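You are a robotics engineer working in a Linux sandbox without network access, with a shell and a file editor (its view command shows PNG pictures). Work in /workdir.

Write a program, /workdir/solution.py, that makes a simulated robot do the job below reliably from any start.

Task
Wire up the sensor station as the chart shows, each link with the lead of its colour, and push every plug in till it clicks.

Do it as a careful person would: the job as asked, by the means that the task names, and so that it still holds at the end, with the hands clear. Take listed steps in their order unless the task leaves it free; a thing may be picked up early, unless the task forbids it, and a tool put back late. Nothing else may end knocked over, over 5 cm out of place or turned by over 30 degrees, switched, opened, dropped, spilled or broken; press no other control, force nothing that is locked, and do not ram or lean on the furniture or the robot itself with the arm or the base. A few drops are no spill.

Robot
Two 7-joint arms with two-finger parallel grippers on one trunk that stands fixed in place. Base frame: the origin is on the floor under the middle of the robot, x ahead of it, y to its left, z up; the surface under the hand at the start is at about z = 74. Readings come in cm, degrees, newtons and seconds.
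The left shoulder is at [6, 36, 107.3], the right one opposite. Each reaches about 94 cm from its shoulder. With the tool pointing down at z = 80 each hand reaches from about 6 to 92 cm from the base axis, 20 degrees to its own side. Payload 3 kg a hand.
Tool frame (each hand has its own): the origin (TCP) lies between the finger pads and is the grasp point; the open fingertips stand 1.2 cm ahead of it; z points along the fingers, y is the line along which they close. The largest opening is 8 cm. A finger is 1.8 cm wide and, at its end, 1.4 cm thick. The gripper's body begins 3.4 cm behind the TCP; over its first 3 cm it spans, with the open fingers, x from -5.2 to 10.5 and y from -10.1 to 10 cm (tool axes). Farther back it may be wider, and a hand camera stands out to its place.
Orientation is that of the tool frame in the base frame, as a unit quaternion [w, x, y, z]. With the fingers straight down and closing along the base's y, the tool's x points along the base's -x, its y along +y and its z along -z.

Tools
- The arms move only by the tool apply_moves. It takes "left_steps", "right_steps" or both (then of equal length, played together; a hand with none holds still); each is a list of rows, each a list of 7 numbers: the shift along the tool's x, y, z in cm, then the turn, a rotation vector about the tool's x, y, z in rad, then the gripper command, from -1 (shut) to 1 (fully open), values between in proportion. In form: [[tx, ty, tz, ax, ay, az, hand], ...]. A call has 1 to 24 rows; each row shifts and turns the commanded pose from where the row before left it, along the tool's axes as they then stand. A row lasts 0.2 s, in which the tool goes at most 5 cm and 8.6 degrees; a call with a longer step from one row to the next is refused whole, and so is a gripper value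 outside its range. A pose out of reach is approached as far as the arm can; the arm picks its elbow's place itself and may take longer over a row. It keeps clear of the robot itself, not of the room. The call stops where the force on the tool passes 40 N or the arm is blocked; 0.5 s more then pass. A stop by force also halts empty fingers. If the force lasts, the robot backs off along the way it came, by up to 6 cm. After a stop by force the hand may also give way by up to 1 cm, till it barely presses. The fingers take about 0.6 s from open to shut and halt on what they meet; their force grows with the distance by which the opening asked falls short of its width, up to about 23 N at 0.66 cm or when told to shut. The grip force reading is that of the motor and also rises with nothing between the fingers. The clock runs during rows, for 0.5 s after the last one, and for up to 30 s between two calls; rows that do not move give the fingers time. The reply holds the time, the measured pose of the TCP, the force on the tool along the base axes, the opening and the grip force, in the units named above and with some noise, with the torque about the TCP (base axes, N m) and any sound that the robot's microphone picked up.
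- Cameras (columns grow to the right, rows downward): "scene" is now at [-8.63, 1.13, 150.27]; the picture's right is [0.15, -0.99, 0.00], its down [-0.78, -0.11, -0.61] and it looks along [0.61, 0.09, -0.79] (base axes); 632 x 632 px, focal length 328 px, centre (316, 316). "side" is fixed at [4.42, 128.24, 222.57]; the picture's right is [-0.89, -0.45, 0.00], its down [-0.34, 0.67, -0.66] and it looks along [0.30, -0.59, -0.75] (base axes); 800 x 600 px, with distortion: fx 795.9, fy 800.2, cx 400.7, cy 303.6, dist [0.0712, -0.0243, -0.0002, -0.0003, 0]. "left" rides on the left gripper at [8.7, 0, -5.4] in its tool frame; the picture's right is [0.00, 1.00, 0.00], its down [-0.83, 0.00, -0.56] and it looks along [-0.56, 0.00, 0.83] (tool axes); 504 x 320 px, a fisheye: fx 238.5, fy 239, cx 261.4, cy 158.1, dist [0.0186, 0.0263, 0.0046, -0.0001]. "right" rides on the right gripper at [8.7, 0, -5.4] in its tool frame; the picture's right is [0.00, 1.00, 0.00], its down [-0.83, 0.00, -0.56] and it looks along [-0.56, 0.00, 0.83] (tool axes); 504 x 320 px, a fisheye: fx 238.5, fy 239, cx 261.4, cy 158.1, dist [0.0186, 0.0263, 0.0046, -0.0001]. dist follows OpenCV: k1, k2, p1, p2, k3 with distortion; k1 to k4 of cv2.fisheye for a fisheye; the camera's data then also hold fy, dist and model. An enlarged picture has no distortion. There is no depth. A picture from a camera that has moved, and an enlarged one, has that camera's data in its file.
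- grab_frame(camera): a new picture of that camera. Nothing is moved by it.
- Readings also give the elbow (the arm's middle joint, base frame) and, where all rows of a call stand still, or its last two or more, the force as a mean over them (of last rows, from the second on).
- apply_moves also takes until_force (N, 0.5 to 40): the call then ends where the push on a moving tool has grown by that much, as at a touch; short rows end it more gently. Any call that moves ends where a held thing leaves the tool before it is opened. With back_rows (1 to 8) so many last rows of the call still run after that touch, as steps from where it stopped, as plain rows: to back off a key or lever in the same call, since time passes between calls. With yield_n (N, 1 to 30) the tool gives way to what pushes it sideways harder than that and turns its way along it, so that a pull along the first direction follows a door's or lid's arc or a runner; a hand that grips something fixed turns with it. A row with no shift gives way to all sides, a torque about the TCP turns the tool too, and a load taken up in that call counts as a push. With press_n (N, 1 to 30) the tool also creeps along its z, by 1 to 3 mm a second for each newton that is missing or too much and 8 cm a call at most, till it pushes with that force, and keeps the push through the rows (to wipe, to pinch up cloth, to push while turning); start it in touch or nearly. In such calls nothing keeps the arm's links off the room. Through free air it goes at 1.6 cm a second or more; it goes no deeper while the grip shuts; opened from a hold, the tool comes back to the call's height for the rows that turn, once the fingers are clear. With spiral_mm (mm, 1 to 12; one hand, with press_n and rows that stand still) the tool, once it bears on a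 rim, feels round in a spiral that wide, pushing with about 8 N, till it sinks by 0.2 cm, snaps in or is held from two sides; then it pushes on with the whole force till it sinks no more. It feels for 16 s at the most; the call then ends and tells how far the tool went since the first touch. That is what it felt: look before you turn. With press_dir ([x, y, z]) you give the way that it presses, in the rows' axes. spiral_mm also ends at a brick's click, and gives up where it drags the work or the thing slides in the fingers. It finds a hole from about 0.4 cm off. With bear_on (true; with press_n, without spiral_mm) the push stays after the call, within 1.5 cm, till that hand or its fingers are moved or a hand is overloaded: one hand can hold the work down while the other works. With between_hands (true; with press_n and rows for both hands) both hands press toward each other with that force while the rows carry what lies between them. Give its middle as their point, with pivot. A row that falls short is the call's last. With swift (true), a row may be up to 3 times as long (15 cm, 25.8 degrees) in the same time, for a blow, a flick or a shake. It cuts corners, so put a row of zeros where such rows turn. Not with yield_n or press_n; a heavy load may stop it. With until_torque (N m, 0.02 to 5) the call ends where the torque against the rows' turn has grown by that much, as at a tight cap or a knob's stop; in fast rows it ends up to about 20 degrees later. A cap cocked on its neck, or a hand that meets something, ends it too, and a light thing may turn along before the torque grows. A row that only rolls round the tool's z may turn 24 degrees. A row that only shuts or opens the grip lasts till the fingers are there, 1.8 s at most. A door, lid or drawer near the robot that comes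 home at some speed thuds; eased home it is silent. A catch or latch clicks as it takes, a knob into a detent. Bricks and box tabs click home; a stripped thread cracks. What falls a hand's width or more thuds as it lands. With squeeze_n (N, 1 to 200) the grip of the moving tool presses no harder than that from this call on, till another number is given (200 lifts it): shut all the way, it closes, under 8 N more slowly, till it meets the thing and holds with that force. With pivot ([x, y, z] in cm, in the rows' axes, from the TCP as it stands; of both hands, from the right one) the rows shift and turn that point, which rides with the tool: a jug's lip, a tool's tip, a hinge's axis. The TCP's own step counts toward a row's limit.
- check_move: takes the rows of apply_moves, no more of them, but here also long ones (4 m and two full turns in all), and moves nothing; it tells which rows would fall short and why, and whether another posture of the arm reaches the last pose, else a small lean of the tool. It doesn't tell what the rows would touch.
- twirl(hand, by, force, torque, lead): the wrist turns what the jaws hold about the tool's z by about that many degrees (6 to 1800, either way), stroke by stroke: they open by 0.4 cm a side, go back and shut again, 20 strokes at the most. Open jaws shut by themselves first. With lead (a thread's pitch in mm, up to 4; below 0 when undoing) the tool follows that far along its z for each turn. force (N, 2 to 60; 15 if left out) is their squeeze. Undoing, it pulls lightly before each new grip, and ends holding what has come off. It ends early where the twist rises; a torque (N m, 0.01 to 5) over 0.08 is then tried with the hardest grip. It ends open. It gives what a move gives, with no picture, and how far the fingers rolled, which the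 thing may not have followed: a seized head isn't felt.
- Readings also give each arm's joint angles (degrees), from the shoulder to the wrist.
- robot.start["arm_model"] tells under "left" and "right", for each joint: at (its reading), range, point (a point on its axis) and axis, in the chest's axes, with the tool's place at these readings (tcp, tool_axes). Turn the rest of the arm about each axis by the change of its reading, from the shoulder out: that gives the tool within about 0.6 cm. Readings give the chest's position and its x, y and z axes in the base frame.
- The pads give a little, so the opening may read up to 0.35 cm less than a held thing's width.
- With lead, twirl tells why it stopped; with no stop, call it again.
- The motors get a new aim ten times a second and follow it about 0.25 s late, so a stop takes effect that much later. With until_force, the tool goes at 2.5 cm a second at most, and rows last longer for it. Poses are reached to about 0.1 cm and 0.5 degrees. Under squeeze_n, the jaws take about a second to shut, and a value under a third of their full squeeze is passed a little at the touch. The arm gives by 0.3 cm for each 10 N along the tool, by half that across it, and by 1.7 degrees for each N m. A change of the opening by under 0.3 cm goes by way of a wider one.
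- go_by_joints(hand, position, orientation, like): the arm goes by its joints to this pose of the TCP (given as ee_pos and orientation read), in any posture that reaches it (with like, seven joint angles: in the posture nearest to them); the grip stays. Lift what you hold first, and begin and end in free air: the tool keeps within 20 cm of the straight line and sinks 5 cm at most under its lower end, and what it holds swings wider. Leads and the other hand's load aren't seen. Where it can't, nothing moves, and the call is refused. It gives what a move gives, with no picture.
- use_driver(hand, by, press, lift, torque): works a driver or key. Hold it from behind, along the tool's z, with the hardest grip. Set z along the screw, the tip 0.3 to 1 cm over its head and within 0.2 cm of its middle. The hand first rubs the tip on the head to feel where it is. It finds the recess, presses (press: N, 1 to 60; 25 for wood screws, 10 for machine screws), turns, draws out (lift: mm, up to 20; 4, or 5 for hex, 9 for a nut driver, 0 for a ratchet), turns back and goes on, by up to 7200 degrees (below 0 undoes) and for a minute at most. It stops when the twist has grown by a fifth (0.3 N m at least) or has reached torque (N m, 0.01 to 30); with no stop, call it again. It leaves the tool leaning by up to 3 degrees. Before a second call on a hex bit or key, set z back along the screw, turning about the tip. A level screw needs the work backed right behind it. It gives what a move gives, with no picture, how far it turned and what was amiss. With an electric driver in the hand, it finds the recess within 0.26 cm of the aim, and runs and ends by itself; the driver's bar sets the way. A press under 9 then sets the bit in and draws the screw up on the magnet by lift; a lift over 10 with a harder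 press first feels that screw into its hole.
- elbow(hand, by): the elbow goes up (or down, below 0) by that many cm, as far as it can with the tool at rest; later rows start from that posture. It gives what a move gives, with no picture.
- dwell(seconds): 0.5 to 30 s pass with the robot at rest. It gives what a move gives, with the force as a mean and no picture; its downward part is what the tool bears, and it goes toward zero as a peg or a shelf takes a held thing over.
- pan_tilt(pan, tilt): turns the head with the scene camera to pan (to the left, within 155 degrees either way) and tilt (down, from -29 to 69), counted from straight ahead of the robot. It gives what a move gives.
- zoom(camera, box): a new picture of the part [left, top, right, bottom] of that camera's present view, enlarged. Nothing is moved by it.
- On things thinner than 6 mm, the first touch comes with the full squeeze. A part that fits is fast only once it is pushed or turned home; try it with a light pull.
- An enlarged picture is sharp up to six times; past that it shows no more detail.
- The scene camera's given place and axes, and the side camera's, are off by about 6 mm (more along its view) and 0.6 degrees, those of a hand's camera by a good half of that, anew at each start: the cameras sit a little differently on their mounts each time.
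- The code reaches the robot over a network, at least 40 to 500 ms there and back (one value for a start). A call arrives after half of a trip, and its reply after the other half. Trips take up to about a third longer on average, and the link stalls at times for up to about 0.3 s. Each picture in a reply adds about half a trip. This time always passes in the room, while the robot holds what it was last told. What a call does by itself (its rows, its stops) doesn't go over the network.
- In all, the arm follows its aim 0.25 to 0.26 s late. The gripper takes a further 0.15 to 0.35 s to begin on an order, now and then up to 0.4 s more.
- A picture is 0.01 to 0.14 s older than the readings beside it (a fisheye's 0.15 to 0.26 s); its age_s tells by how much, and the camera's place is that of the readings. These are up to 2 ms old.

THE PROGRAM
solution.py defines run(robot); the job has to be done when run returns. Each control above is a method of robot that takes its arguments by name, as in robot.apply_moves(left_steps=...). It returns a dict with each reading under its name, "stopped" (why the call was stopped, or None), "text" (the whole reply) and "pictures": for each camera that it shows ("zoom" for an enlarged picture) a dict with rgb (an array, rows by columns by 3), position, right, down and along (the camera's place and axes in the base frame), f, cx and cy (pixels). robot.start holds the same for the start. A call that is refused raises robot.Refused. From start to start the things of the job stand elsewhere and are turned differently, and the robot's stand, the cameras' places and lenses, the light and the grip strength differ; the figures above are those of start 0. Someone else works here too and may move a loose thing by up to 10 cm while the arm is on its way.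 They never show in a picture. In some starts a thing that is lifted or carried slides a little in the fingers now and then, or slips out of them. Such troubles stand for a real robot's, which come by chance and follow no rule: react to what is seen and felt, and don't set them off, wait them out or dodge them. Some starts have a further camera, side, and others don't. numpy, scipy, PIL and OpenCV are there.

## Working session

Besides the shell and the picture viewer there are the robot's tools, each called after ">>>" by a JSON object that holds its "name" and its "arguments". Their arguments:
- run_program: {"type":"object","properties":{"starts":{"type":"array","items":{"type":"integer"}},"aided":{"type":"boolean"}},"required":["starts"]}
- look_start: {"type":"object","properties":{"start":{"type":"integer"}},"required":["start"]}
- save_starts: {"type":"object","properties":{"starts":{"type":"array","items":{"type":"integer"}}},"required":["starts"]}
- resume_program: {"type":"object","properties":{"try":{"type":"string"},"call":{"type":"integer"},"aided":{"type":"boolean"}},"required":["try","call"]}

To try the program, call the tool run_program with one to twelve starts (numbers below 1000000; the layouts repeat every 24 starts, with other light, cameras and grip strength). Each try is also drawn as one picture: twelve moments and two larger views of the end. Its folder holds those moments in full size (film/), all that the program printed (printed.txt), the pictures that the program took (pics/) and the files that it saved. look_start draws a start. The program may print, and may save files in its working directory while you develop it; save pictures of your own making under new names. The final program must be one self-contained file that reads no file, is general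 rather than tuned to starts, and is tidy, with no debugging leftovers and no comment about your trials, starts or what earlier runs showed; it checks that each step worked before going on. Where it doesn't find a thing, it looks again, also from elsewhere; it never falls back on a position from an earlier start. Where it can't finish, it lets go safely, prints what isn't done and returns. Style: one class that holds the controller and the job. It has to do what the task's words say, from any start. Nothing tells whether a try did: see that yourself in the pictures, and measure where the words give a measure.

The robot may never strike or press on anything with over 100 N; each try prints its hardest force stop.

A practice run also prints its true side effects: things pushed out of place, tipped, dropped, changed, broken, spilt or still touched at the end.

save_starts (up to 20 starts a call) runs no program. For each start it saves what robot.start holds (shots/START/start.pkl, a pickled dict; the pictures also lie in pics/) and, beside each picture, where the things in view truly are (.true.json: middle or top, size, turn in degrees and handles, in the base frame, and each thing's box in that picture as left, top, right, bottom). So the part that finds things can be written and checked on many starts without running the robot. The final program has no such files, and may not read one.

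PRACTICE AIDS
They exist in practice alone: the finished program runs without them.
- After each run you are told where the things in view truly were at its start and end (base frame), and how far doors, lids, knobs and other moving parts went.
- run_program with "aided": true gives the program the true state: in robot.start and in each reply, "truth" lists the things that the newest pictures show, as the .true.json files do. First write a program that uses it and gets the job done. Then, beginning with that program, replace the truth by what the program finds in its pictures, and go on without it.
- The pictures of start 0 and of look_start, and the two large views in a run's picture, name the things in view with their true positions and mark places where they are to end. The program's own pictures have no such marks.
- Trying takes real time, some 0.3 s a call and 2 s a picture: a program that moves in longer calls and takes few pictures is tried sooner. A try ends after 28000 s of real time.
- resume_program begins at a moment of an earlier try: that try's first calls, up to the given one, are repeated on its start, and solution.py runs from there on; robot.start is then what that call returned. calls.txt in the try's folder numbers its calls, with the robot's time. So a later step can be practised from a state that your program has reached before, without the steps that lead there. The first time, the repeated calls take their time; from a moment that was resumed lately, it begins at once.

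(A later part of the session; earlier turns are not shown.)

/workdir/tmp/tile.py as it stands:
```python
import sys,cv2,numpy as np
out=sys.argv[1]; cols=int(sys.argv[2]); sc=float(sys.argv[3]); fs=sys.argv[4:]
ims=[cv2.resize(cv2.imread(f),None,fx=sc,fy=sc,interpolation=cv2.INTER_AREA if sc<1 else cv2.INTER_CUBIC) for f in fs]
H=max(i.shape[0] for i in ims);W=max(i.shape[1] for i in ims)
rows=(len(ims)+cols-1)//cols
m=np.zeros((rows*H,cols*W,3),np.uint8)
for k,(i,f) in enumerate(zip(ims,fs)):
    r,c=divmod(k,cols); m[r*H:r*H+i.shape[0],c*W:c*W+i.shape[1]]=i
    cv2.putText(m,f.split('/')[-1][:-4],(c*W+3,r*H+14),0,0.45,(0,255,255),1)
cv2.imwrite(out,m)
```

```bash
cd /workdir; mkdir -p src; cat > src/a_head.py <<'E'
"""Wires the sensor station as its chart shows.

Lengths are in cm and angles in degrees, in the base frame unless said otherwise.
The station frame has u into the sockets, v along their row to the left, and z up.
"""
import cv2
import numpy as np
from scipy.optimize import least_squares, linear_sum_assignment
from scipy.spatial.transform import Rotation

HANDS = ("left", "right")
SIDE = {"left": 1, "right": -1}
UP = np.array([0.0, 0.0, 1.0])
BENCH_Z = 74.0
SOCKET_RISE = 4.1            # of a socket over the bench; refined by the survey
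HOLE_R, RING_R = 0.5, 1.05   # a socket's dark hole and its metal ring

# A plug along its axis, from its middle: tail, coloured body, metal sleeve, pin.
TAIL, REAR, SLEEVE, FRONT, TIP = -2.75, -1.8, 0.5, 1.75, 2.75
PLUG_R, PIN_R, CABLE_R = 0.75, 0.45, 0.23
LEAD_LENGTH = 46.0

PLUG_TILT = 17.0             # the fingers lean this far toward the plug's tip
PLUG_HOLD = -0.85            # the TCP's place along the plug
PLUG_GAP, CABLE_GAP = 2.7, 2.0
CARRY_Z = BENCH_Z + 12.5
STAND_OFF = 7.5              # of the TCP from the sockets while it travels along them
MAP_STEP = 0.1


class Wiring:
    """The controller and the job."""

    class Trouble(Exception):
        """The job cannot go on."""

    def __init__(self, robot):
        self.robot = robot
        self.state = robot.start
        self.gap = {hand: 8.0 for hand in HANDS}
        self.sounds = []
        self.lenses = {}
        self.mount_error = {camera: np.zeros(6) for camera in HANDS + ("scene",)}
        self.shoulder = {hand: np.array([6.0, 36.0 * SIDE[hand], 107.3]) for hand in HANDS}
        self.sockets = None
        self.links = []
        self.plugged = {}
        self.parked = set()

E
cat > src/b_motion.py <<'E'
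    # ------------------------------------------------------------------ motion

    @staticmethod
    def unit(v):
        return v / np.maximum(np.linalg.norm(v, axis=-1, keepdims=True), 1e-9)

    @staticmethod
    def heading(yaw):
        yaw = np.radians(yaw)
        return np.stack([np.cos(yaw), np.sin(yaw), np.zeros_like(yaw)], -1)

    @staticmethod
    def bearing(v):
        return np.degrees(np.arctan2(v[..., 1], v[..., 0]))

    @staticmethod
    def wrap(angle):
        return (angle + 180.0) % 360.0 - 180.0

    @classmethod
    def tool_axes(cls, yaw, tilt):
        """The tool's axes as columns: fingers down, leaning by tilt toward the heading yaw."""
        yaw, tilt = np.broadcast_arrays(np.asarray(yaw, float), np.radians(tilt))
        ahead, tilt = cls.heading(yaw), tilt[..., None]
        z = ahead * np.sin(tilt) - UP * np.cos(tilt)
        y = np.cross(UP, ahead)
        return np.stack([np.cross(y, z), y, z], -1)

    def pose(self, hand):
        w, x, y, z = self.state[hand + "_orientation"]
        return np.array(self.state[hand + "_ee_pos"]), Rotation.from_quat([x, y, z, w]).as_matrix()

    def stance(self, hand):
        """The TCP, the yaw and the tilt as they are now."""
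        place, axes = self.pose(hand)
        yaw = self.wrap(self.bearing(axes[:, 1]) - 90.0)
        return place, yaw, np.degrees(np.arcsin(axes[:, 2] @ self.heading(yaw)))

    def width(self, hand):
        return self.state[hand + "_gripper_width"]

    def play(self, hand, steps, **options):
        """Runs the steps (shift and turn); returns why they were stopped, if they were."""
        grip = self.gap[hand] / 4.0 - 1.0
        rows = [[float(x) for x in step] + [grip] for step in steps]
        self.parked.discard(hand)
        for first in range(0, len(rows), 24):
            self.state = self.robot.apply_moves(**{hand + "_steps": rows[first:first + 24]}, **options)
            self.sounds += [line for line in self.state["text"].splitlines() if line.startswith("heard")]
            if self.state["stopped"]:
                break
        return self.state["stopped"]

    def heard(self, sound, since):
        return any(sound in line for line in self.sounds[since:])

    def move(self, hand, *stances, step=4.0, rest=0, **options):
        """Goes in straight lines through the stances (place, yaw, tilt)."""
        place, axes = self.pose(hand)
        start = self.stance(hand)
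        steps = []
        for goal in stances:
            turn = np.hypot(goal[1] - start[1], goal[2] - start[2])
            count = int(max(1, np.ceil(np.linalg.norm(goal[0] - start[0]) / step), np.ceil(turn / 7.0)))
            for share in np.arange(1, count + 1) / count:
                there, yaw, tilt = (a + share * (np.asarray(b) - a) for a, b in zip(start, goal))
                turned = self.tool_axes(yaw, tilt)
                twist = Rotation.from_matrix(axes.T @ turned).as_rotvec()
                twist *= min(1.0, 0.148 / max(np.linalg.norm(twist), 1e-9))
                steps.append(np.r_[axes.T @ (there - place), twist])
                place, axes = there, axes @ Rotation.from_rotvec(twist).as_matrix()
            start = goal
        return self.play(hand, steps + [np.zeros(6)] * rest, **options)

    def shift(self, hand, by, step=4.0, **options):
        """Shifts the tool without turning it."""
        count = int(max(1, np.ceil(np.linalg.norm(by) / step)))
        return self.play(hand, [np.r_[self.pose(hand)[1].T @ by / count, 0, 0, 0]] * count, **options)

    def settle(self, hand, goal, within=0.1):
        """Takes out what the arm is off from a stance in free air."""
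        for _ in range(3):
            if np.linalg.norm(goal[0] - self.pose(hand)[0]) < within:
                break
            self.move(hand, (goal[0] + 0.25 * (self.pose(hand)[0] - goal[0]), *goal[1:]))
        return np.linalg.norm(goal[0] - self.pose(hand)[0]) < 0.5

    def set_gap(self, hand, gap):
        self.gap[hand] = gap
        self.play(hand, [np.zeros(6)] * 5)

    def travel(self, hand, goal, **options):
        """Takes the empty hand to a stance, high over the station's modules."""
        place, yaw, tilt = self.stance(hand)
        height = BENCH_Z + 17.0
        way = []
        if np.linalg.norm((goal[0] - place)[:2]) > 4.0 or abs(goal[1] - yaw) > 15.0:
            way.append((np.r_[place[:2], max(place[2], height)], yaw, tilt))
            way.append((np.r_[goal[0][:2], max(goal[0][2], height)], *goal[1:]))
        return self.move(hand, *way, goal, **options)

    def park(self):
        """Takes both hands out of the scene camera's view of the bench."""
        for hand in HANDS:
            if hand not in self.parked:
                place, yaw, tilt = self.stance(hand)
                self.move(hand, (np.r_[place[:2], max(place[2], BENCH_Z + 17.0)], yaw, tilt),
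                          (np.array([30.0, 60.0 * SIDE[hand], 110.0]), 0.0, 0.0))
                self.parked.add(hand)

    def spare_reach(self, hand, place, yaw, tilt):
        """How far stances lie within the arm's reach; below 0 where they don't."""
        arm = place - 21.0 * self.tool_axes(yaw, tilt)[..., 2] - self.shoulder[hand]
        axis = self.tool_axes(yaw, tilt)[..., 2]
        along = np.sum(arm * axis, -1)
        across = np.linalg.norm(arm - along[..., None] * axis, axis=-1)
        outward = SIDE[hand] * (yaw - self.bearing(arm))
        return np.minimum(69.8 - np.hypot(along, across - 8.8), 0.2 * (105.0 - np.maximum(outward, -outward - 40.0)))

E
cat > src/c_camera.py <<'E'
    # ----------------------------------------------------------------- cameras

    @staticmethod
    def camera_axes(picture):
        return np.stack([picture["right"], picture["down"], picture["along"]], -1)

    @classmethod
    def corrected(cls, picture, error):
        """The picture with its camera shifted and turned by an error given in the camera's axes."""
        axes = cls.camera_axes(picture)
        right, down, along = (axes @ Rotation.from_rotvec(error[3:]).as_matrix()).T
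        return dict(picture, position=picture["position"] + axes @ error[:3], right=right, down=down, along=along)

    @classmethod
    def project(cls, picture, points):
        local = (np.asarray(points, float) - picture["position"]) @ cls.camera_axes(picture)
        if picture.get("model") == "fisheye":
            radius = np.maximum(np.linalg.norm(local[..., :2], axis=-1), 1e-9)
            angle = np.arctan2(radius, local[..., 2])
            scale = angle * np.polyval(np.r_[picture["dist"][::-1], 1.0], angle ** 2) / radius
        else:
            scale = 1.0 / np.maximum(local[..., 2], 1e-3)
        return local[..., :2] * scale[..., None] * picture["f"] + [picture["cx"], picture["cy"]]

    @staticmethod
    def sample(image, pixels, outside=0.0):
        """The image's values at pixels given as (column, row) in the last axis."""
        flat = np.clip(pixels.reshape(-1, 2), -1e4, 1e4).astype(np.float32) - 0.5
        padded = np.vstack([flat, np.zeros((-len(flat) % 1024, 2), np.float32)]).reshape(-1, 1024, 2)
        values = cv2.remap(image, padded, None, cv2.INTER_LINEAR, borderValue=(outside,) * 4)
        return values.reshape(-1, *image.shape[2:])[:len(flat)].reshape(*pixels.shape[:-1], *image.shape[2:])

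    @classmethod
    def colours_at(cls, pictures, points):
        """The colours of points, each from the picture that has it most central; NaN where none has it."""
        colours = np.full(points.shape, np.nan, np.float32)
        best = np.full(points.shape[:-1], 0.497)
        for picture in pictures:
            pixels = cls.project(picture, points)
            offside = np.abs(pixels / picture["rgb"].shape[1::-1] - 0.5).max(-1)
            better = offside < best
            colours[better] = cls.sample(picture["rgb"].astype(np.float32), pixels)[better]
            best = np.minimum(best, offside)
        return colours

    @staticmethod
    def plane(corner, right, down, size, step):
        """A grid of points on a plane, as rows and columns."""
        columns, rows = (np.arange(round(length / step)) * step for length in size)
        return corner + columns[None, :, None] * right + rows[:, None, None] * down

    def learn_lenses(self):
        """Notes each camera's lens and, for those on the hands, how they sit on the tool."""
        self.lenses["scene"] = self.robot.grab_frame(camera="scene")["pictures"]["scene"]
        for hand in HANDS:
            picture = dict(self.robot.start["pictures"][hand])
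            place, axes = self.pose(hand)
            for key in ("position", "right", "down", "along"):
                picture[key] = axes.T @ (picture[key] - (place if key == "position" else 0.0))
            self.lenses[hand] = picture

    def zoom(self, camera, points):
        """An enlarged picture that takes in the points."""
        lens = self.lenses[camera]
        if camera in HANDS:
            place, axes = self.pose(camera)
            points = (np.asarray(points) - place) @ axes
        pixels = self.project(lens, points).reshape(-1, 2)
        size = np.array(lens["rgb"].shape[1::-1])
        half = np.clip(np.ptp(pixels, axis=0).max() / 2, size.max() / 12, size.min() / 2)
        middle = np.clip((pixels.min(0) + pixels.max(0)) / 2, half, size - half)
        box = [int(x) for x in np.r_[middle - half, middle + half]]
        picture = self.robot.zoom(camera=camera, box=box)["pictures"]["zoom"]
        return self.corrected(picture, self.mount_error[camera])

    def aim(self, hand, target, yaw, tilt, distance, elevation):
        """The stance from which the hand's camera sees the target from this far and this high."""
        elevation = np.radians(elevation)
        eye = target + distance * (UP * np.sin(elevation) - self.heading(yaw) * np.cos(elevation))
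        return eye - self.tool_axes(yaw, tilt) @ self.lenses[hand]["position"], yaw, tilt

    @staticmethod
    def corners(middle, *half):
        return np.asarray(middle) + np.array(half) * (np.indices((2, 2, 2)).reshape(3, -1).T * 2 - 1)

E
cat > src/d_station.py <<'E'
    # ------------------------------------------------------- station and chart

    def set_sockets(self, sockets):
        """Keeps the sockets, ordered from right to left, and the station frame that they give."""
        self.sockets = sockets
        self.origin = sockets.mean(0) * [1, 1, 0]
        self.facing = -np.degrees(np.arctan(np.polyfit(sockets[:, 1], sockets[:, 0], 1)[0]))
        self.inward, self.across = self.heading(self.facing), self.heading(self.facing + 90.0)
        self.frame = np.stack([self.inward, self.across, UP], -1)
        first, last = self.local(sockets[[0, -1]])[:, 1]
        level = sockets[:, 2].mean()
        self.solids = np.array([
            [[0.0, first - 3.3, BENCH_Z], [6.4, last + 3.3, level + 4.0]],     # modules
            [[2.6, first - 1.7, BENCH_Z], [5.8, last + 1.7, level + 8.5]],     # what stands on them
            [[6.1, first - 4.5, BENCH_Z], [10.6, last + 4.5, level + 2.2]],    # rail
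            [[10.5, first - 4.2, BENCH_Z], [14.0, last + 4.2, BENCH_Z + 1.0]],  # its feet
            [[14.3, first + 0.3, BENCH_Z], [37.0, last - 0.3, level + 4.3]],   # the chart's plinth
            [[15.5, first + 1.0, BENCH_Z], [37.0, last - 1.0, level + 31.0]],  # chart
        ])

    def local(self, points):
        return (points - self.origin) @ self.frame

    def world(self, points):
        return np.asarray(points, float) @ self.frame.T + self.origin

    @staticmethod
    def ring_match(colours, step):
        """How much each place of a front view looks like a socket: a dark hole in an even ring."""
        grey = np.nan_to_num(colours).mean(-1)
        half = int(RING_R / step) + 1
        radius = np.hypot(*np.mgrid[-half:half + 1, -half:half + 1]) * step
        weight = np.clip((0.9 * RING_R - radius) / step + 0.5, 0, 1)
        weight /= weight.sum()
        shape = np.clip((radius - HOLE_R) / max(step, 0.1) + 0.5, 0, 1)
        shape -= np.sum(shape * weight)
        shape /= np.sqrt(np.sum(shape ** 2 * weight))
        mean = cv2.filter2D(grey, -1, weight)
        spread = np.maximum(cv2.filter2D(grey ** 2, -1, weight) - mean ** 2, 0)
        return cv2.filter2D(grey, -1, shape * weight) / np.sqrt(spread + 30.0)

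    @staticmethod
    def peaks(image, least, apart):
        """Rows and columns of the image's peaks, the highest first."""
        top = cv2.dilate(image, np.ones((apart, apart), np.uint8))
        found = np.argwhere((image >= top) & (image > least))
        return found[np.argsort(-image[tuple(found.T)])]

    def socket_row(self, pictures):
        """The longest level row of sockets in the scene camera's pictures."""
        eye, step = pictures[0]["position"], 0.08
        grid = self.plane(np.array([70.0, 75.0, 94.0]), -np.array([0, 1.0, 0]), -UP, (135.0, 36.0), step)
        colours = self.colours_at(pictures, grid)
        match = np.max([self.ring_match(colours, step * scale) for scale in (0.85, 1.0, 1.18)], 0)
        found = self.peaks(match, 0.72, 31)[:60]
        rays = grid[tuple(found.T)] - eye
        points = eye + rays * ((BENCH_Z + SOCKET_RISE - eye[2]) / rays[:, 2:])
        best, best_score = points[:0], 0.0
        for i, j in zip(*np.triu_indices(len(points), 1)):
            line = self.unit(points[j] - points[i])
            near = np.flatnonzero(np.abs(np.cross(points - points[i], line)[:, 2]) < 0.35)
            near = near[np.argsort(points[near, 1])]
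            for run in np.split(near, np.flatnonzero(np.diff(points[near, 1]) > 12.0) + 1):
                score = np.sum(match[tuple(found[run].T)] - 0.6)
                if abs(line[1]) > 0.85 and score > best_score:
                    best, best_score = points[run], score
        return best

    def socket_pixel(self, picture, socket, search):
        """Where the picture shows the socket that is expected there, or None."""
        step, half = 0.04, search + RING_R
        grid = self.plane(socket + half * (self.across + UP), -self.across, -UP, (2 * half, 2 * half), step)
        match = self.ring_match(self.colours_at([picture], grid), step)
        match[np.linalg.norm(grid - socket, axis=-1) > search] = 0
        if match.max() < 0.8:
            return None
        weight = np.maximum(match - (match.max() - 0.1), 0)
        return self.project(picture, np.tensordot(weight, grid, 2) / weight.sum())

    @staticmethod
    def word_image(colours):
        """The print on a plain patch, cut out and scaled to one size, for comparing words."""
        grey = np.nan_to_num(colours).mean(-1).astype(np.float32)
        ink = np.abs(grey - np.median(np.r_[grey[0], grey[-1], grey[:, 0], grey[:, -1]]))
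        ink = np.clip(ink / max(np.percentile(ink, 97), 1.0), 0, 1)
        rows = np.flatnonzero((ink > 0.5).mean(1) > 0.08)
        if len(rows) < 3:
            return np.zeros((24, 120), np.float32)
        ink = ink[rows[0]:rows[-1] + 1]
        columns = np.flatnonzero((ink > 0.5).any(0))
        word = cv2.resize(ink[:, columns[0]:columns[-1] + 1], (120, 24), interpolation=cv2.INTER_AREA)
        word = cv2.GaussianBlur(word, (0, 0), 1.2)
        word -= word.mean()
        return word / max(np.linalg.norm(word), 1e-6)

    def chart_links(self, picture):
        """The chart's links: the words in the two boxes and the colour of the line between them."""
        rgb = picture["rgb"].astype(np.float32)
        darkest = cv2.GaussianBlur(rgb.min(-1), (0, 0), 0.6)
        paper = cv2.morphologyEx(darkest, cv2.MORPH_CLOSE, np.ones((21, 21), np.uint8))
        bright = (darkest > 0.8 * paper).astype(np.uint8)
        boxes = []
        contours, nesting = cv2.findContours(bright, cv2.RETR_CCOMP, cv2.CHAIN_APPROX_NONE)
        for contour, (_, _, child, parent) in zip(contours, nesting[0]):
            area = cv2.contourArea(contour)
            if parent >= 0 or child < 0 or not 0.002 < area / bright.size < 0.05:
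                continue
            quad = cv2.approxPolyDP(contour, 0.03 * cv2.arcLength(contour, True), True)[:, 0]
            if len(quad) != 4 or abs(cv2.contourArea(quad) / area - 1) > 0.15:
                continue
            quad = quad[np.argsort(quad[:, 0])]
            quad = np.vstack([side[np.argsort(side[:, 1])] for side in (quad[:2], quad[2:])]).astype(np.float32)
            flat = cv2.getPerspectiveTransform(quad, np.float32([[0, 0], [0, 100], [240, 0], [240, 100]]))
            word = self.word_image(cv2.warpPerspective(rgb, flat, (240, 100))[12:-12, 7:-7])
            boxes.append((quad[:2].mean(0), quad[2:].mean(0), word))
        links = []
        for _, start, first_word in boxes:
            for end, _, second_word in boxes:
                if end[0] - start[0] < 20:
                    continue
                line = start + np.linspace(0.1, 0.9, 40)[:, None] * (end - start) + 0.5
                band = line[:, None] + np.arange(-3, 4)[:, None] * [0, 1]
                shade = self.sample(darkest / np.maximum(paper, 1), band)
                if np.mean(shade.min(1) < 0.88) > 0.95:
                    colour = np.median(self.sample(rgb, band[:, shade.mean(0).argmin()]), 0)
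                    links.append({"words": (first_word, second_word), "colour": colour})
        return links

    def read_station(self):
        """Finds the sockets, reads the chart and matches its words with the sockets' labels."""
        for attempt in range(3):
            self.park()
            if attempt:
                self.state = self.robot.pan_tilt(pan=(15.0, -10.0)[attempt - 1], tilt=(36.0, 48.0)[attempt - 1])
                self.lenses["scene"] = self.robot.grab_frame(camera="scene")["pictures"]["scene"]
            sockets = self.socket_row([self.zoom("scene", self.corners([70, y, 78], 6, 22, 1))
                                       for y in (-28, 10, 48)])
            if len(sockets) < 2:
                continue
            self.set_sockets(sockets)
            margin = 2.0 + 5.0 * attempt
            chart = [[u, v * (self.solids[4, 1, 1] + margin), z] for v in (-1, 1)
                     for u, z in ((14, BENCH_Z + 8 - margin), (36, BENCH_Z + 34 + margin))]
            links = self.chart_links(self.zoom("scene", self.world(chart)))
            if not links or 2 * len(links) != len(sockets):
                continue
            pictures = [self.zoom("scene", part[:, None] + self.corners([0, 0, 0], 1, 4, 3))
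                        for part in np.array_split(sockets, 2)]
            labels = [self.word_image(self.colours_at(pictures, self.plane(
                socket + 2.65 * self.across + 3.5 * UP, -self.across, -UP, (5.3, 2.1), 0.025))) for socket in sockets]
            words = [word for link in links for word in link["words"]]
            likeness = np.array([[np.sum(word * label) for label in labels] for word in words])
            rows, chosen = linear_sum_assignment(-likeness)
            if likeness[rows, chosen].min() > 0.45:
                self.likeness = likeness
                self.links = [{"sockets": [int(s) for s in pair], "colour": link["colour"]}
                              for link, pair in zip(links, chosen.reshape(-1, 2))]
                return pictures
        raise self.Trouble("the chart and the sockets' labels could not be read")

    def adjust(self, sightings, sockets, socket_doubt, camera_doubt):
        """The camera's error and the sockets' places that best explain the sightings."""
        def misfit(x):
            places = sockets + x[6:].reshape(-1, 3)
            parts = [(self.project(self.corrected(picture, x[:6]), places[index]) - pixel) / (0.002 * picture["f"])
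                     for picture, index, pixel in sightings]
            return np.concatenate(parts + [x[:6] / camera_doubt, x[6:] / socket_doubt])

        x = least_squares(misfit, np.zeros(6 + sockets.size), loss="soft_l1", x_scale="jac").x
        return x[:6], sockets + x[6:].reshape(-1, 3)

    def survey(self, scene_pictures):
        """Measures the sockets with the hands' cameras, and with them each camera's error."""
        sockets = self.sockets.copy()
        views = ((0, 15, 30, 40), (0, 22, 21, 28), (-30, 15, 23, 42), (30, 15, 23, 42), (0, 0, 23, 54),
                 (-15, 20, 26, 35), (15, 20, 26, 35), (0, 10, 27, 48))
        for hand, part in zip(("right", "left"), np.array_split(np.arange(len(sockets)), 2)):
            sightings = []
            for count, (yaw, *view) in enumerate(views, 1):
                stance = self.aim(hand, sockets[part].mean(0), self.facing + yaw, *view)
                self.move(hand, stance, rest=2)
                picture = self.zoom(hand, sockets[part][:, None] + self.corners([0, 0, 0], 1, 3, 2))
                pixels = [self.socket_pixel(picture, socket, 2.4) for socket in sockets[part]]
                sightings += [(picture, i, pixel) for i, pixel in enumerate(pixels) if pixel is not None]
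                if count >= 5 and np.bincount([s[1] for s in sightings], minlength=len(part)).min() >= 4:
                    break
            if np.bincount([s[1] for s in sightings], minlength=len(part)).min() < 2:
                raise self.Trouble(f"the {hand} hand's camera does not find the sockets")
            self.mount_error[hand], sockets[part] = self.adjust(sightings, sockets[part], 3.0,
                                                                [0.3, 0.3, 0.5, 0.006, 0.006, 0.006])
            self.park()
        sightings = [(picture, i, self.socket_pixel(picture, socket, 1.0))
                     for picture in scene_pictures for i, socket in enumerate(self.sockets)]
        self.mount_error["scene"], _ = self.adjust([s for s in sightings if s[2] is not None], sockets, 0.01,
                                                   [0.6, 0.6, 1.0, 0.01, 0.01, 0.01])
        self.set_sockets(sockets)

E
cat > src/dev_rec.py <<'E'

import pickle, time
np.set_printoptions(precision=2,suppress=True,linewidth=170)
class Rec:
    def __init__(s,r):
        s.r=r; s.start=r.start; s.Refused=r.Refused; s.log=[('start',{},s.strip(r.start))]; s.last=r.start
    def strip(s,x):
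        y=dict(x)
        if 'pictures' in y: y['pictures']={k:{a:b for a,b in v.items() if a!='rgb'} for k,v in x['pictures'].items()}
        return y
    def __getattr__(s,n):
        def f(**kw):
            x=getattr(s.r,n)(**kw); s.log.append((n,kw,s.strip(x))); s.last=x; return x
        return f
    def save(s): pickle.dump(s.log,open('log.pkl','wb'))
E
cat > src/dev_collect.py <<'E'
def run(robot):
    r=Rec(robot); w=Wiring(r)
    try:
        w.park(); w.state=r.pan_tilt(pan=5.0,tilt=42.0); w.learn_lenses()
        pics=w.read_station(); s0=w.sockets.copy()
        w.survey(pics)
        for s in (1,-1): w.zoom('scene',w.world([[u,s*v,74] for u in (-26,31) for v in (-1,58)]))
        L=w.likeness; S=np.sort(L,1)
        print([l['sockets'] for l in w.links],'best',S[:,-1].min().round(2),'marg',(S[:,-1]-S[:,-2]).min().round(2),'o',w.origin[:2],'f',w.facing.round(2),'z',w.sockets[[0,-1],2],'spread',np.ptp(w.local(w.sockets),axis=0))
        pickle.dump({k:v for k,v in vars(w).items() if k not in('robot','state')},open('state.pkl','wb'))
    finally: r.save()
E
cat src/a_head.py src/b_motion.py src/c_camera.py src/d_station.py > src/core.py
cat > tmp/t3.py <<'E'
import sys,pickle; sys.path.insert(0,'src')
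from core import *
np.set_printoptions(precision=2,suppress=True,linewidth=170)
class R: start={}
for s in (5,19):
    L=lambda n:pickle.load(open(f'runs/007_start{s}/{n}.pkl','rb'))
    w=Wiring(R); so=w.socket_row([L('S')]); print(so[:,0],so[:,1]); w.set_sockets(so)
    links=w.chart_links(L('C')); print([l['colour'] for l in links])
    pictures=[L('S')]
    labels = [w.word_image(w.colours_at(pictures, w.plane(socket + 2.65 * w.across + 3.5 * UP, -w.across, -UP, (5.3, 2.1), 0.025))) for socket in so]
    words = [word for link in links for word in link["words"]]
    print(np.array([[np.sum(word * label) for label in labels] for word in words]))
cv2.imwrite('tmp/a.png',np.clip(np.vstack([np.hstack(labels),np.hstack(words)])*4000+100,0,255))
E
python3 tmp/t3.py
```

```text
[68.65 68.65 68.65 68.73 68.73 68.73 68.73 68.82] [-14.18  -6.71   0.92   6.03  11.15  16.26  23.9   31.25]
[array([ 65.28, 138.61,  87.87], dtype=float32), array([115.02,  81.13, 161.15], dtype=float32), array([145.77, 152.39, 162.56], dtype=float32), array([199.32, 119.95,  61.83], dtype=float32)]
[[ 0.95  0.01 -0.12 -0.04 -0.02  0.15  0.09  0.08]
 [-0.15  0.02  0.07  0.15  0.14 -0.24 -0.11  0.1 ]
 [ 0.08 -0.02 -0.08  0.01 -0.09 -0.01 -0.12 -0.06]
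 [-0.06 -0.01  0.03  0.17  0.1  -0.25 -0.13  0.07]
 [ 0.02  0.04 -0.09  0.01 -0.11 -0.02 -0.1   0.2 ]
 [-0.16 -0.06  0.06  0.12  0.04 -0.08 -0.01  0.05]
 [ 0.1   0.07 -0.13 -0.05  0.11  0.09  0.03  0.1 ]
 [-0.07 -0.07  0.02  0.   -0.   -0.06 -0.07  0.08]]
[68.41 68.33 68.33 68.33 68.33 68.25 68.25 68.25] [-11.93  -4.48   3.11   8.27  13.44  18.59  26.25  33.68]
[array([ 71.9 , 145.78,  89.32], dtype=float32), array([123.54,  84.83, 160.9 ], dtype=float32), array([153.24, 153.84, 157.23], dtype=float32), array([214.74, 125.78,  62.9 ], dtype=float32)]
[[ 0.93  0.   -0.1  -0.02  0.15  0.09  0.02  0.18]
 [-0.13  0.   -0.    0.45 -0.31 -0.1   0.25 -0.04]
 [ 0.08  0.02 -0.06  0.01 -0.04 -0.16  0.   -0.  ]
 [-0.06 -0.    0.01  0.37 -0.32 -0.18  0.17 -0.1 ]
 [-0.01 -0.04 -0.04  0.15  0.    0.02  0.93  0.01]
 [-0.17 -0.11 -0.02  0.11 -0.15 -0.02  0.17 -0.03]
 [ 0.07  0.   -0.13 -0.02  0.22  0.12  0.1   0.74]
 [-0.09 -0.06 -0.03  0.08 -0.11 -0.01  0.2   0.08]][ WARN:0@4.036] global loadsave.cpp:1063 imwrite_ Unsupported depth image for selected encoder is fallbacked to CV_8U.
```

View /workdir/tmp/a.png

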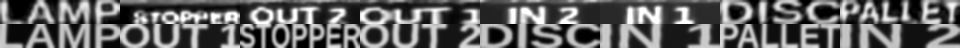

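```bash
cd /workdir; cat >> tmp/t3.py <<'E'
im=np.hstack([w.colours_at(pictures, w.plane(socket + 3 * w.across + 4.5 * UP, -w.across, -UP, (6, 6), 0.03)) for socket in so])
for z in (1,2,3,4): im[int((4.5-z)/.03),::4]=(255,0,0)
cv2.imwrite('tmp/a.png',np.nan_to_num(im)[...,::-1].astype(np.uint8))
E
python3 tmp/t3.py >/dev/null 2>&1
```

```text
(no output)
```

View /workdir/tmp/a.png

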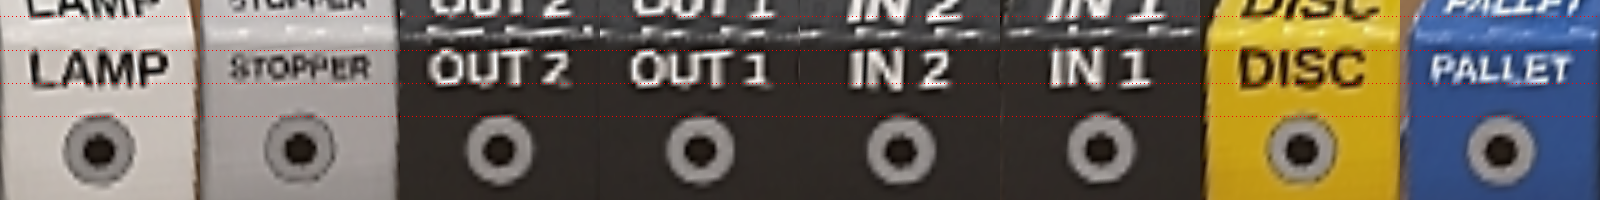

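```bash
cd /workdir; python3 - <<'E'
import re
p='src/d_station.py';s=open(p).read()
s=s.replace("socket + 2.65 * self.across + 3.5 * UP, -self.across, -UP, (5.3, 2.1), 0.025","socket + 2.55 * self.across + 3.3 * UP, -self.across, -UP, (5.1, 2.0), 0.025")
s=s.replace("""        if len(rows) < 3:
            return""","""        rows = max(np.split(rows, np.flatnonzero(np.diff(rows) > 1) + 1), key=len)
        if len(rows) < 3:
            return""")
open(p,'w').write(s)
p='tmp/t3.py';s=open(p).read()
s=s.replace("socket + 2.65 * w.across + 3.5 * UP, -w.across, -UP, (5.3, 2.1)","socket + 2.55 * w.across + 3.3 * UP, -w.across, -UP, (5.1, 2.0)")
open(p,'w').write(s)
E
cat src/a_head.py src/b_motion.py src/c_camera.py src/d_station.py > src/core.py; python3 tmp/t3.py 2>&1 | grep -v array; cat src/core.py src/dev_rec.py src/dev_collect.py > solution.py
```

```text
[ WARN:0@2.213] global loadsave.cpp:1063 imwrite_ Unsupported depth image for selected encoder is fallbacked to CV_8U.
[68.65 68.65 68.65 68.73 68.73 68.73 68.73 68.82] [-14.18  -6.71   0.92   6.03  11.15  16.26  23.9   31.25]
[[ 0.95 -0.06 -0.06 -0.18 -0.06 -0.13  0.03  0.21]
 [-0.15  0.1   0.74  0.92  0.13  0.24  0.17 -0.  ]
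 [ 0.09  0.63  0.09  0.16  0.03  0.01 -0.02 -0.03]
 [-0.06  0.16  0.82  0.82  0.14  0.21  0.16 -0.09]
 [ 0.02 -0.    0.24  0.16  0.17  0.14  0.93  0.1 ]
 [-0.16  0.11  0.23  0.33  0.74  0.9   0.12 -0.07]
 [ 0.1  -0.15 -0.21 -0.07  0.01  0.04  0.09  0.68]
 [-0.07  0.13  0.22  0.22  0.87  0.78  0.18  0.04]]
[68.41 68.33 68.33 68.33 68.33 68.25 68.25 68.25] [-11.93  -4.48   3.11   8.27  13.44  18.59  26.25  33.68]
[[ 0.93  0.06 -0.06 -0.07 -0.05 -0.17  0.04  0.18]
 [-0.13  0.06  0.83  0.83  0.15  0.19  0.25 -0.04]
 [ 0.08  0.63  0.12  0.07  0.06  0.04 -0.02 -0.  ]
 [-0.06  0.13  0.86  0.73  0.17  0.17  0.18 -0.1 ]
 [-0.01 -0.01  0.24  0.31  0.13  0.1   0.93  0.01]
 [-0.17  0.09  0.26  0.17  0.77  0.91  0.17 -0.03]
 [ 0.07 -0.1  -0.19 -0.11  0.06 -0.01  0.1   0.74]
 [-0.09  0.09  0.23  0.18  0.9   0.77  0.19  0.08]]
```

>>> {"name": "run_program", "arguments": {"starts": [1,3,7,10,14,15,17,21], "aided": true}}

```text
start 1: the program crashed; ended at 30 s after 26 calls; force stops 0; side effects: none; picture: runs/010_start1/film.png
truly, at the start (base frame, cm): orange lead middle [58.2, 46.6, 74.3]; orange plug middle [71.8, 48.6, 74.7], turned 89.0 degrees; orange plug middle [71.8, 44.2, 74.7], turned 89.0 degrees; grey lead middle [79.6, 29.3, 74.3]; grey plug middle [92.1, 33.5, 74.7], turned 111.0 degrees; grey plug middle [93.6, 29.3, 74.7], turned 111.0 degrees; purple lead middle [58.4, -36.4, 74.3]; purple plug middle [71.6, -32.3, 74.7], turned 98.0 degrees; purple plug middle [72.2, -36.7, 74.7], turned 98.0 degrees; green lead middle [67.5, -49.0, 74.3]; green plug middle [79.5, -42.3, 74.7], turned 110.0 degrees; green plug middle [81.0, -46.4, 74.7], turned 110.0 degrees; wiring chart middle [94.4, 0.0, 95.3], turned -90.0 degrees
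truly, at the end (base frame, cm): orange lead middle [58.2, 46.6, 74.3]; orange plug middle [71.8, 48.6, 74.7], turned 89.0 degrees; orange plug middle [71.8, 44.2, 74.7], turned 89.0 degrees; grey lead middle [79.6, 29.3, 74.3]; grey plug middle [92.1, 33.5, 74.7], turned 111.0 degrees; grey plug middle [93.6, 29.3, 74.7], turned 111.0 degrees; purple lead middle [58.4, -36.4, 74.3]; purple plug middle [71.6, -32.3, 74.7], turned 98.0 degrees; purple plug middle [72.2, -36.7, 74.7], turned 98.0 degrees; green lead middle [67.5, -49.0, 74.3]; green plug middle [79.5, -42.3, 74.7], turned 110.0 degrees; green plug middle [81.0, -46.4, 74.7], turned 110.0 degrees
Traceback (most recent call last):
  File "solution.py", line 472, in run
    w.survey(pics)
    ~~~~~~~~^^^^^^
  File "solution.py", line 442, in survey
    raise self.Trouble(f"the {hand} hand's camera does not find the sockets")
<run_path>.Wiring.Trouble: the right hand's camera does not find the sockets

start 3: the program crashed; ended at 19 s after 26 calls; force stops 0; side effects: none; picture: runs/010_start3/film.png
truly, at the start (base frame, cm): orange lead middle [72.3, 56.5, 74.3]; orange plug middle [84.3, 63.1, 74.7], turned 109.0 degrees; orange plug middle [85.8, 58.9, 74.7], turned 109.0 degrees; grey lead middle [77.7, 44.4, 74.3]; grey plug middle [89.8, 49.2, 74.7], turned 115.0 degrees; grey plug middle [91.7, 45.2, 74.7], turned 115.0 degrees; purple lead middle [77.6, -13.6, 76.1]; purple plug middle [89.5, -8.3, 74.7], turned 103.0 degrees; purple plug middle [90.5, -12.6, 74.7], turned 103.0 degrees; green lead middle [62.6, -19.5, 74.3]; green plug middle [75.5, -24.0, 74.7], turned 61.0 degrees; green plug middle [73.4, -27.9, 74.7], turned 61.0 degrees
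truly, at the end (base frame, cm): orange lead middle [72.3, 56.5, 74.3]; orange plug middle [84.3, 63.1, 74.7], turned 109.0 degrees; orange plug middle [85.8, 58.9, 74.7], turned 109.0 degrees; grey lead middle [77.7, 44.4, 74.3]; grey plug middle [89.8, 49.2, 74.7], turned 115.0 degrees; grey plug middle [91.7, 45.2, 74.7], turned 115.0 degrees; purple lead middle [77.6, -13.6, 76.1]; purple plug middle [89.5, -8.3, 74.7], turned 103.0 degrees; purple plug middle [90.5, -12.6, 74.7], turned 103.0 degrees; green lead middle [62.6, -19.5, 74.3]; green plug middle [75.5, -24.0, 74.7], turned 61.0 degrees; green plug middle [73.4, -27.9, 74.7], turned 61.0 degrees
Traceback (most recent call last):
  File "solution.py", line 472, in run
    w.survey(pics)
    ~~~~~~~~^^^^^^
  File "solution.py", line 442, in survey
    raise self.Trouble(f"the {hand} hand's camera does not find the sockets")
<run_path>.Wiring.Trouble: the right hand's camera does not find the sockets

start 7: the program crashed; ended at 29 s after 26 calls; force stops 0; side effects: none; picture: runs/010_start7/film.png
truly, at the start (base frame, cm): orange lead middle [68.7, 45.7, 74.3]; orange plug middle [78.6, 55.1, 74.7], turned 120.0 degrees; orange plug middle [81.2, 51.5, 74.7], turned 126.0 degrees; grey lead middle [60.8, 43.3, 74.5]; grey plug middle [75.3, 43.5, 74.8], turned 83.0 degrees; grey plug middle [72.8, 37.3, 74.7], turned 82.0 degrees; purple lead middle [76.7, -21.0, 74.3]; purple plug middle [88.1, -16.3, 74.7], turned 91.0 degrees; purple plug middle [91.6, -20.2, 74.7], turned 100.0 degrees; green lead middle [75.0, -28.4, 74.4]; green plug middle [87.8, -33.6, 74.7], turned 60.0 degrees; green plug middle [85.5, -37.3, 74.7], turned 58.0 degrees; wiring chart middle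 [94.4, 10.0, 95.3], turned -90.0 degrees
truly, at the end (base frame, cm): orange lead middle [68.7, 45.7, 74.3]; orange plug middle [78.6, 55.1, 74.7], turned 120.0 degrees; orange plug middle [81.2, 51.5, 74.7], turned 126.0 degrees; grey lead middle [60.8, 43.3, 74.5]; grey plug middle [75.3, 43.5, 74.8], turned 83.0 degrees; grey plug middle [72.8, 37.3, 74.7], turned 82.0 degrees; purple lead middle [76.7, -21.0, 74.3]; purple plug middle [88.1, -16.3, 74.7], turned 91.0 degrees; purple plug middle [91.6, -20.2, 74.7], turned 100.0 degrees; green lead middle [75.0, -28.4, 74.4]; green plug middle [87.8, -33.6, 74.7], turned 60.0 degrees; green plug middle [85.5, -37.3, 74.7], turned 58.0 degrees
Traceback (most recent call last):
  File "solution.py", line 472, in run
    w.survey(pics)
    ~~~~~~~~^^^^^^
  File "solution.py", line 442, in survey
    raise self.Trouble(f"the {hand} hand's camera does not find the sockets")
<run_path>.Wiring.Trouble: the right hand's camera does not find the sockets

start 10: the program crashed; ended at 32 s after 26 calls; force stops 0; side effects: none; picture: runs/010_start10/film.png
truly, at the start (base frame, cm): orange lead middle [58.6, 53.3, 74.3]; orange plug middle [72.4, 53.6, 74.7], turned 82.0 degrees; orange plug middle [71.7, 49.3, 74.7], turned 82.0 degrees; grey lead middle [75.8, 40.7, 74.3]; grey plug middle [88.4, 45.7, 74.7], turned 107.0 degrees; grey plug middle [89.7, 41.5, 74.7], turned 107.0 degrees; purple lead middle [80.4, -14.1, 77.4]; purple plug middle [90.3, -21.2, 74.7], turned 56.0 degrees; purple plug middle [87.8, -24.9, 74.7], turned 56.0 degrees; green lead middle [59.8, -28.5, 74.3]; green plug middle [72.5, -33.6, 74.7], turned 59.0 degrees; green plug middle [70.3, -37.4, 74.7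], turned 59.0 degrees; wiring chart middle [95.0, 9.4, 95.3], turned -89.0 degrees
truly, at the end (base frame, cm): orange lead middle [58.6, 53.3, 74.3]; orange plug middle [72.4, 53.6, 74.7], turned 82.0 degrees; orange plug middle [71.7, 49.3, 74.7], turned 82.0 degrees; grey lead middle [75.8, 40.7, 74.3]; grey plug middle [88.4, 45.7, 74.7], turned 107.0 degrees; grey plug middle [89.7, 41.5, 74.7], turned 107.0 degrees; purple lead middle [80.4, -14.1, 77.4]; purple plug middle [90.3, -21.2, 74.7], turned 56.0 degrees; purple plug middle [87.8, -24.9, 74.7], turned 56.0 degrees; green lead middle [59.8, -28.5, 74.3]; green plug middle [72.5, -33.6, 74.7], turned 59.0 degrees; green plug middle [70.3, -37.4, 74.7], turned 59.0 degrees
Traceback (most recent call last):
  File "solution.py", line 472, in run
    w.survey(pics)
    ~~~~~~~~^^^^^^
  File "solution.py", line 442, in survey
    raise self.Trouble(f"the {hand} hand's camera does not find the sockets")
<run_path>.Wiring.Trouble: the right hand's camera does not find the sockets

start 14: the program crashed; ended at 31 s after 26 calls; force stops 0; side effects: none; picture: runs/010_start14/film.png
truly, at the start (base frame, cm): orange lead middle [63.0, 57.4, 74.3]; orange plug middle [76.5, 60.1, 74.7], turned 92.0 degrees; orange plug middle [76.7, 55.7, 74.7], turned 92.0 degrees; grey lead middle [78.9, 41.4, 74.3]; grey plug middle [92.6, 43.0, 74.7], turned 87.0 degrees; grey plug middle [92.3, 38.5, 74.7], turned 87.0 degrees; purple lead middle [78.9, -18.0, 76.0]; purple plug middle [91.3, -13.1, 74.7], turned 96.0 degrees; purple plug middle [91.8, -17.5, 74.7], turned 96.0 degrees; green lead middle [60.5, -29.1, 74.3]; green plug middle [73.1, -34.5, 74.7], turned 58.0 degrees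; green plug middle [70.8, -38.2, 74.7], turned 58.0 degrees
truly, at the end (base frame, cm): orange lead middle [63.0, 57.4, 74.3]; orange plug middle [76.5, 60.1, 74.7], turned 92.0 degrees; orange plug middle [76.7, 55.7, 74.7], turned 92.0 degrees; grey lead middle [78.9, 41.4, 74.3]; grey plug middle [92.6, 43.0, 74.7], turned 87.0 degrees; grey plug middle [92.3, 38.5, 74.7], turned 87.0 degrees; purple lead middle [78.9, -18.0, 76.0]; green lead middle [60.5, -29.1, 74.3]; green plug middle [73.1, -34.5, 74.7], turned 58.0 degrees; green plug middle [70.8, -38.2, 74.7], turned 58.0 degrees
Traceback (most recent call last):
  File "solution.py", line 472, in run
    w.survey(pics)
    ~~~~~~~~^^^^^^
  File "solution.py", line 442, in survey
    raise self.Trouble(f"the {hand} hand's camera does not find the sockets")
<run_path>.Wiring.Trouble: the right hand's camera does not find the sockets

start 15: the program crashed; ended at 24 s after 26 calls; force stops 0; side effects: none; picture: runs/010_start15/film.png
truly, at the start (base frame, cm): orange lead middle [59.1, 49.2, 74.4]; orange plug middle [72.5, 53.6, 74.7], turned 98.0 degrees; orange plug middle [72.5, 48.6, 74.8], turned 101.0 degrees; grey lead middle [73.5, 48.1, 74.3]; grey plug middle [87.2, 47.2, 74.7], turned 81.0 degrees; grey plug middle [86.3, 43.1, 74.7], turned 78.0 degrees; purple lead middle [55.0, -22.5, 74.2]; purple plug middle [68.3, -18.8, 74.7], turned 96.0 degrees; purple plug middle [68.8, -23.1, 74.7], turned 96.0 degrees; green lead middle [77.8, -32.2, 74.3]; green plug middle [89.7, -25.3, 74.7], turned 111.0 degrees; green plug middle [91.3, -29.4, 74.7], turned 111.0 degrees; wiring chart middle [94.4, 10.0, 95.3], turned -90.0 degrees
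truly, at the end (base frame, cm): orange lead middle [59.1, 49.2, 74.4]; orange plug middle [72.5, 53.6, 74.7], turned 98.0 degrees; orange plug middle [72.5, 48.6, 74.8], turned 101.0 degrees; grey lead middle [73.5, 48.1, 74.3]; grey plug middle [87.2, 47.2, 74.7], turned 81.0 degrees; grey plug middle [86.3, 43.1, 74.7], turned 78.0 degrees; purple lead middle [55.0, -22.5, 74.2]; purple plug middle [68.3, -18.8, 74.7], turned 96.0 degrees; purple plug middle [68.8, -23.1, 74.7], turned 96.0 degrees; green lead middle [77.8, -32.2, 74.3]; green plug middle [89.7, -25.3, 74.7], turned 111.0 degrees; green plug middle [91.3, -29.4, 74.7], turned 111.0 degrees
Traceback (most recent call last):
  File "solution.py", line 472, in run
    w.survey(pics)
    ~~~~~~~~^^^^^^
  File "solution.py", line 442, in survey
    raise self.Trouble(f"the {hand} hand's camera does not find the sockets")
<run_path>.Wiring.Trouble: the right hand's camera does not find the sockets

start 17: the program crashed; ended at 30 s after 26 calls; force stops 0; side effects: none; picture: runs/010_start17/film.png
truly, at the start (base frame, cm): orange lead middle [55.0, 63.9, 74.2]; orange plug middle [69.0, 63.5, 74.7], turned 83.0 degrees; orange plug middle [67.7, 59.5, 74.7], turned 79.0 degrees; grey lead middle [57.8, 57.6, 74.3]; grey plug middle [70.6, 53.0, 74.7], turned 61.0 degrees; grey plug middle [68.6, 49.1, 74.7], turned 58.0 degrees; purple lead middle [62.3, -15.7, 74.3]; purple plug middle [74.9, -10.0, 74.7], turned 105.0 degrees; purple plug middle [76.0, -14.3, 74.7], turned 105.0 degrees; green lead middle [75.6, -32.0, 74.3]; green plug middle [86.1, -23.3, 74.7], turned 120.0 degrees; green plug middle [88.4, -27.1, 74.7], turned 120.0 degrees; wiring chart middle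 [94.5, 20.1, 95.3], turned -91.0 degrees
truly, at the end (base frame, cm): orange lead middle [55.0, 63.9, 74.2]; orange plug middle [69.0, 63.5, 74.7], turned 83.0 degrees; orange plug middle [67.7, 59.5, 74.7], turned 79.0 degrees; grey lead middle [57.8, 57.6, 74.3]; grey plug middle [70.6, 53.0, 74.7], turned 61.0 degrees; grey plug middle [68.6, 49.1, 74.7], turned 58.0 degrees; purple lead middle [62.3, -15.7, 74.3]; purple plug middle [74.9, -10.0, 74.7], turned 105.0 degrees; purple plug middle [76.0, -14.3, 74.7], turned 105.0 degrees; green lead middle [75.6, -32.0, 74.3]; green plug middle [86.1, -23.3, 74.7], turned 120.0 degrees; green plug middle [88.4, -27.1, 74.7], turned 120.0 degrees
Traceback (most recent call last):
  File "solution.py", line 472, in run
    w.survey(pics)
    ~~~~~~~~^^^^^^
  File "solution.py", line 442, in survey
    raise self.Trouble(f"the {hand} hand's camera does not find the sockets")
<run_path>.Wiring.Trouble: the right hand's camera does not find the sockets

start 21: the program crashed; ended at 24 s after 26 calls; force stops 0; side effects: none; picture: runs/010_start21/film.png
truly, at the start (base frame, cm): orange lead middle [79.7, 41.8, 74.3]; orange plug middle [93.2, 44.3, 74.7], turned 91.0 degrees; orange plug middle [93.2, 40.0, 74.7], turned 91.0 degrees; grey lead middle [64.2, 41.7, 74.4]; grey plug middle [76.8, 47.6, 74.7], turned 105.0 degrees; grey plug middle [77.9, 42.3, 74.8], turned 103.0 degrees; purple lead middle [75.4, -29.1, 74.3]; purple plug middle [84.7, -19.0, 74.7], turned 128.0 degrees; purple plug middle [87.4, -22.5, 74.7], turned 128.0 degrees; green lead middle [59.6, -37.8, 74.3]; green plug middle [72.4, -32.8, 74.8], turned 102.0 degrees; green plug middle [73.3, -37.1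, 74.7], turned 102.0 degrees
truly, at the end (base frame, cm): orange lead middle [79.7, 41.8, 74.3]; orange plug middle [93.2, 44.3, 74.7], turned 91.0 degrees; orange plug middle [93.2, 40.0, 74.7], turned 91.0 degrees; grey lead middle [64.2, 41.7, 74.4]; grey plug middle [76.8, 47.6, 74.7], turned 105.0 degrees; grey plug middle [77.9, 42.3, 74.8], turned 103.0 degrees; purple lead middle [75.4, -29.1, 74.3]; purple plug middle [84.7, -19.0, 74.7], turned 128.0 degrees; purple plug middle [87.4, -22.5, 74.7], turned 128.0 degrees; green lead middle [59.6, -37.8, 74.3]; green plug middle [72.4, -32.8, 74.8], turned 102.0 degrees; green plug middle [73.3, -37.1, 74.7], turned 102.0 degrees
Traceback (most recent call last):
  File "solution.py", line 472, in run
    w.survey(pics)
    ~~~~~~~~^^^^^^
  File "solution.py", line 442, in survey
    raise self.Trouble(f"the {hand} hand's camera does not find the sockets")
<run_path>.Wiring.Trouble: the right hand's camera does not find the sockets
```

```bash
df -h /workdir | tail -1
```

```text
/dev/vda        252G  1.7G   80G   2% /
```

```bash
cd /workdir; python3 tmp/tile.py tmp/a.png 4 0.6 $(ls runs/010_start10/pics/*zoom.png | tail -8 | head -4) $(for s in 3 10 14; do ls runs/010_start$s/pics/*zoom.png | head -1; done) runs/010_start10/pics/000_side.png
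```

```text
(no output)
```

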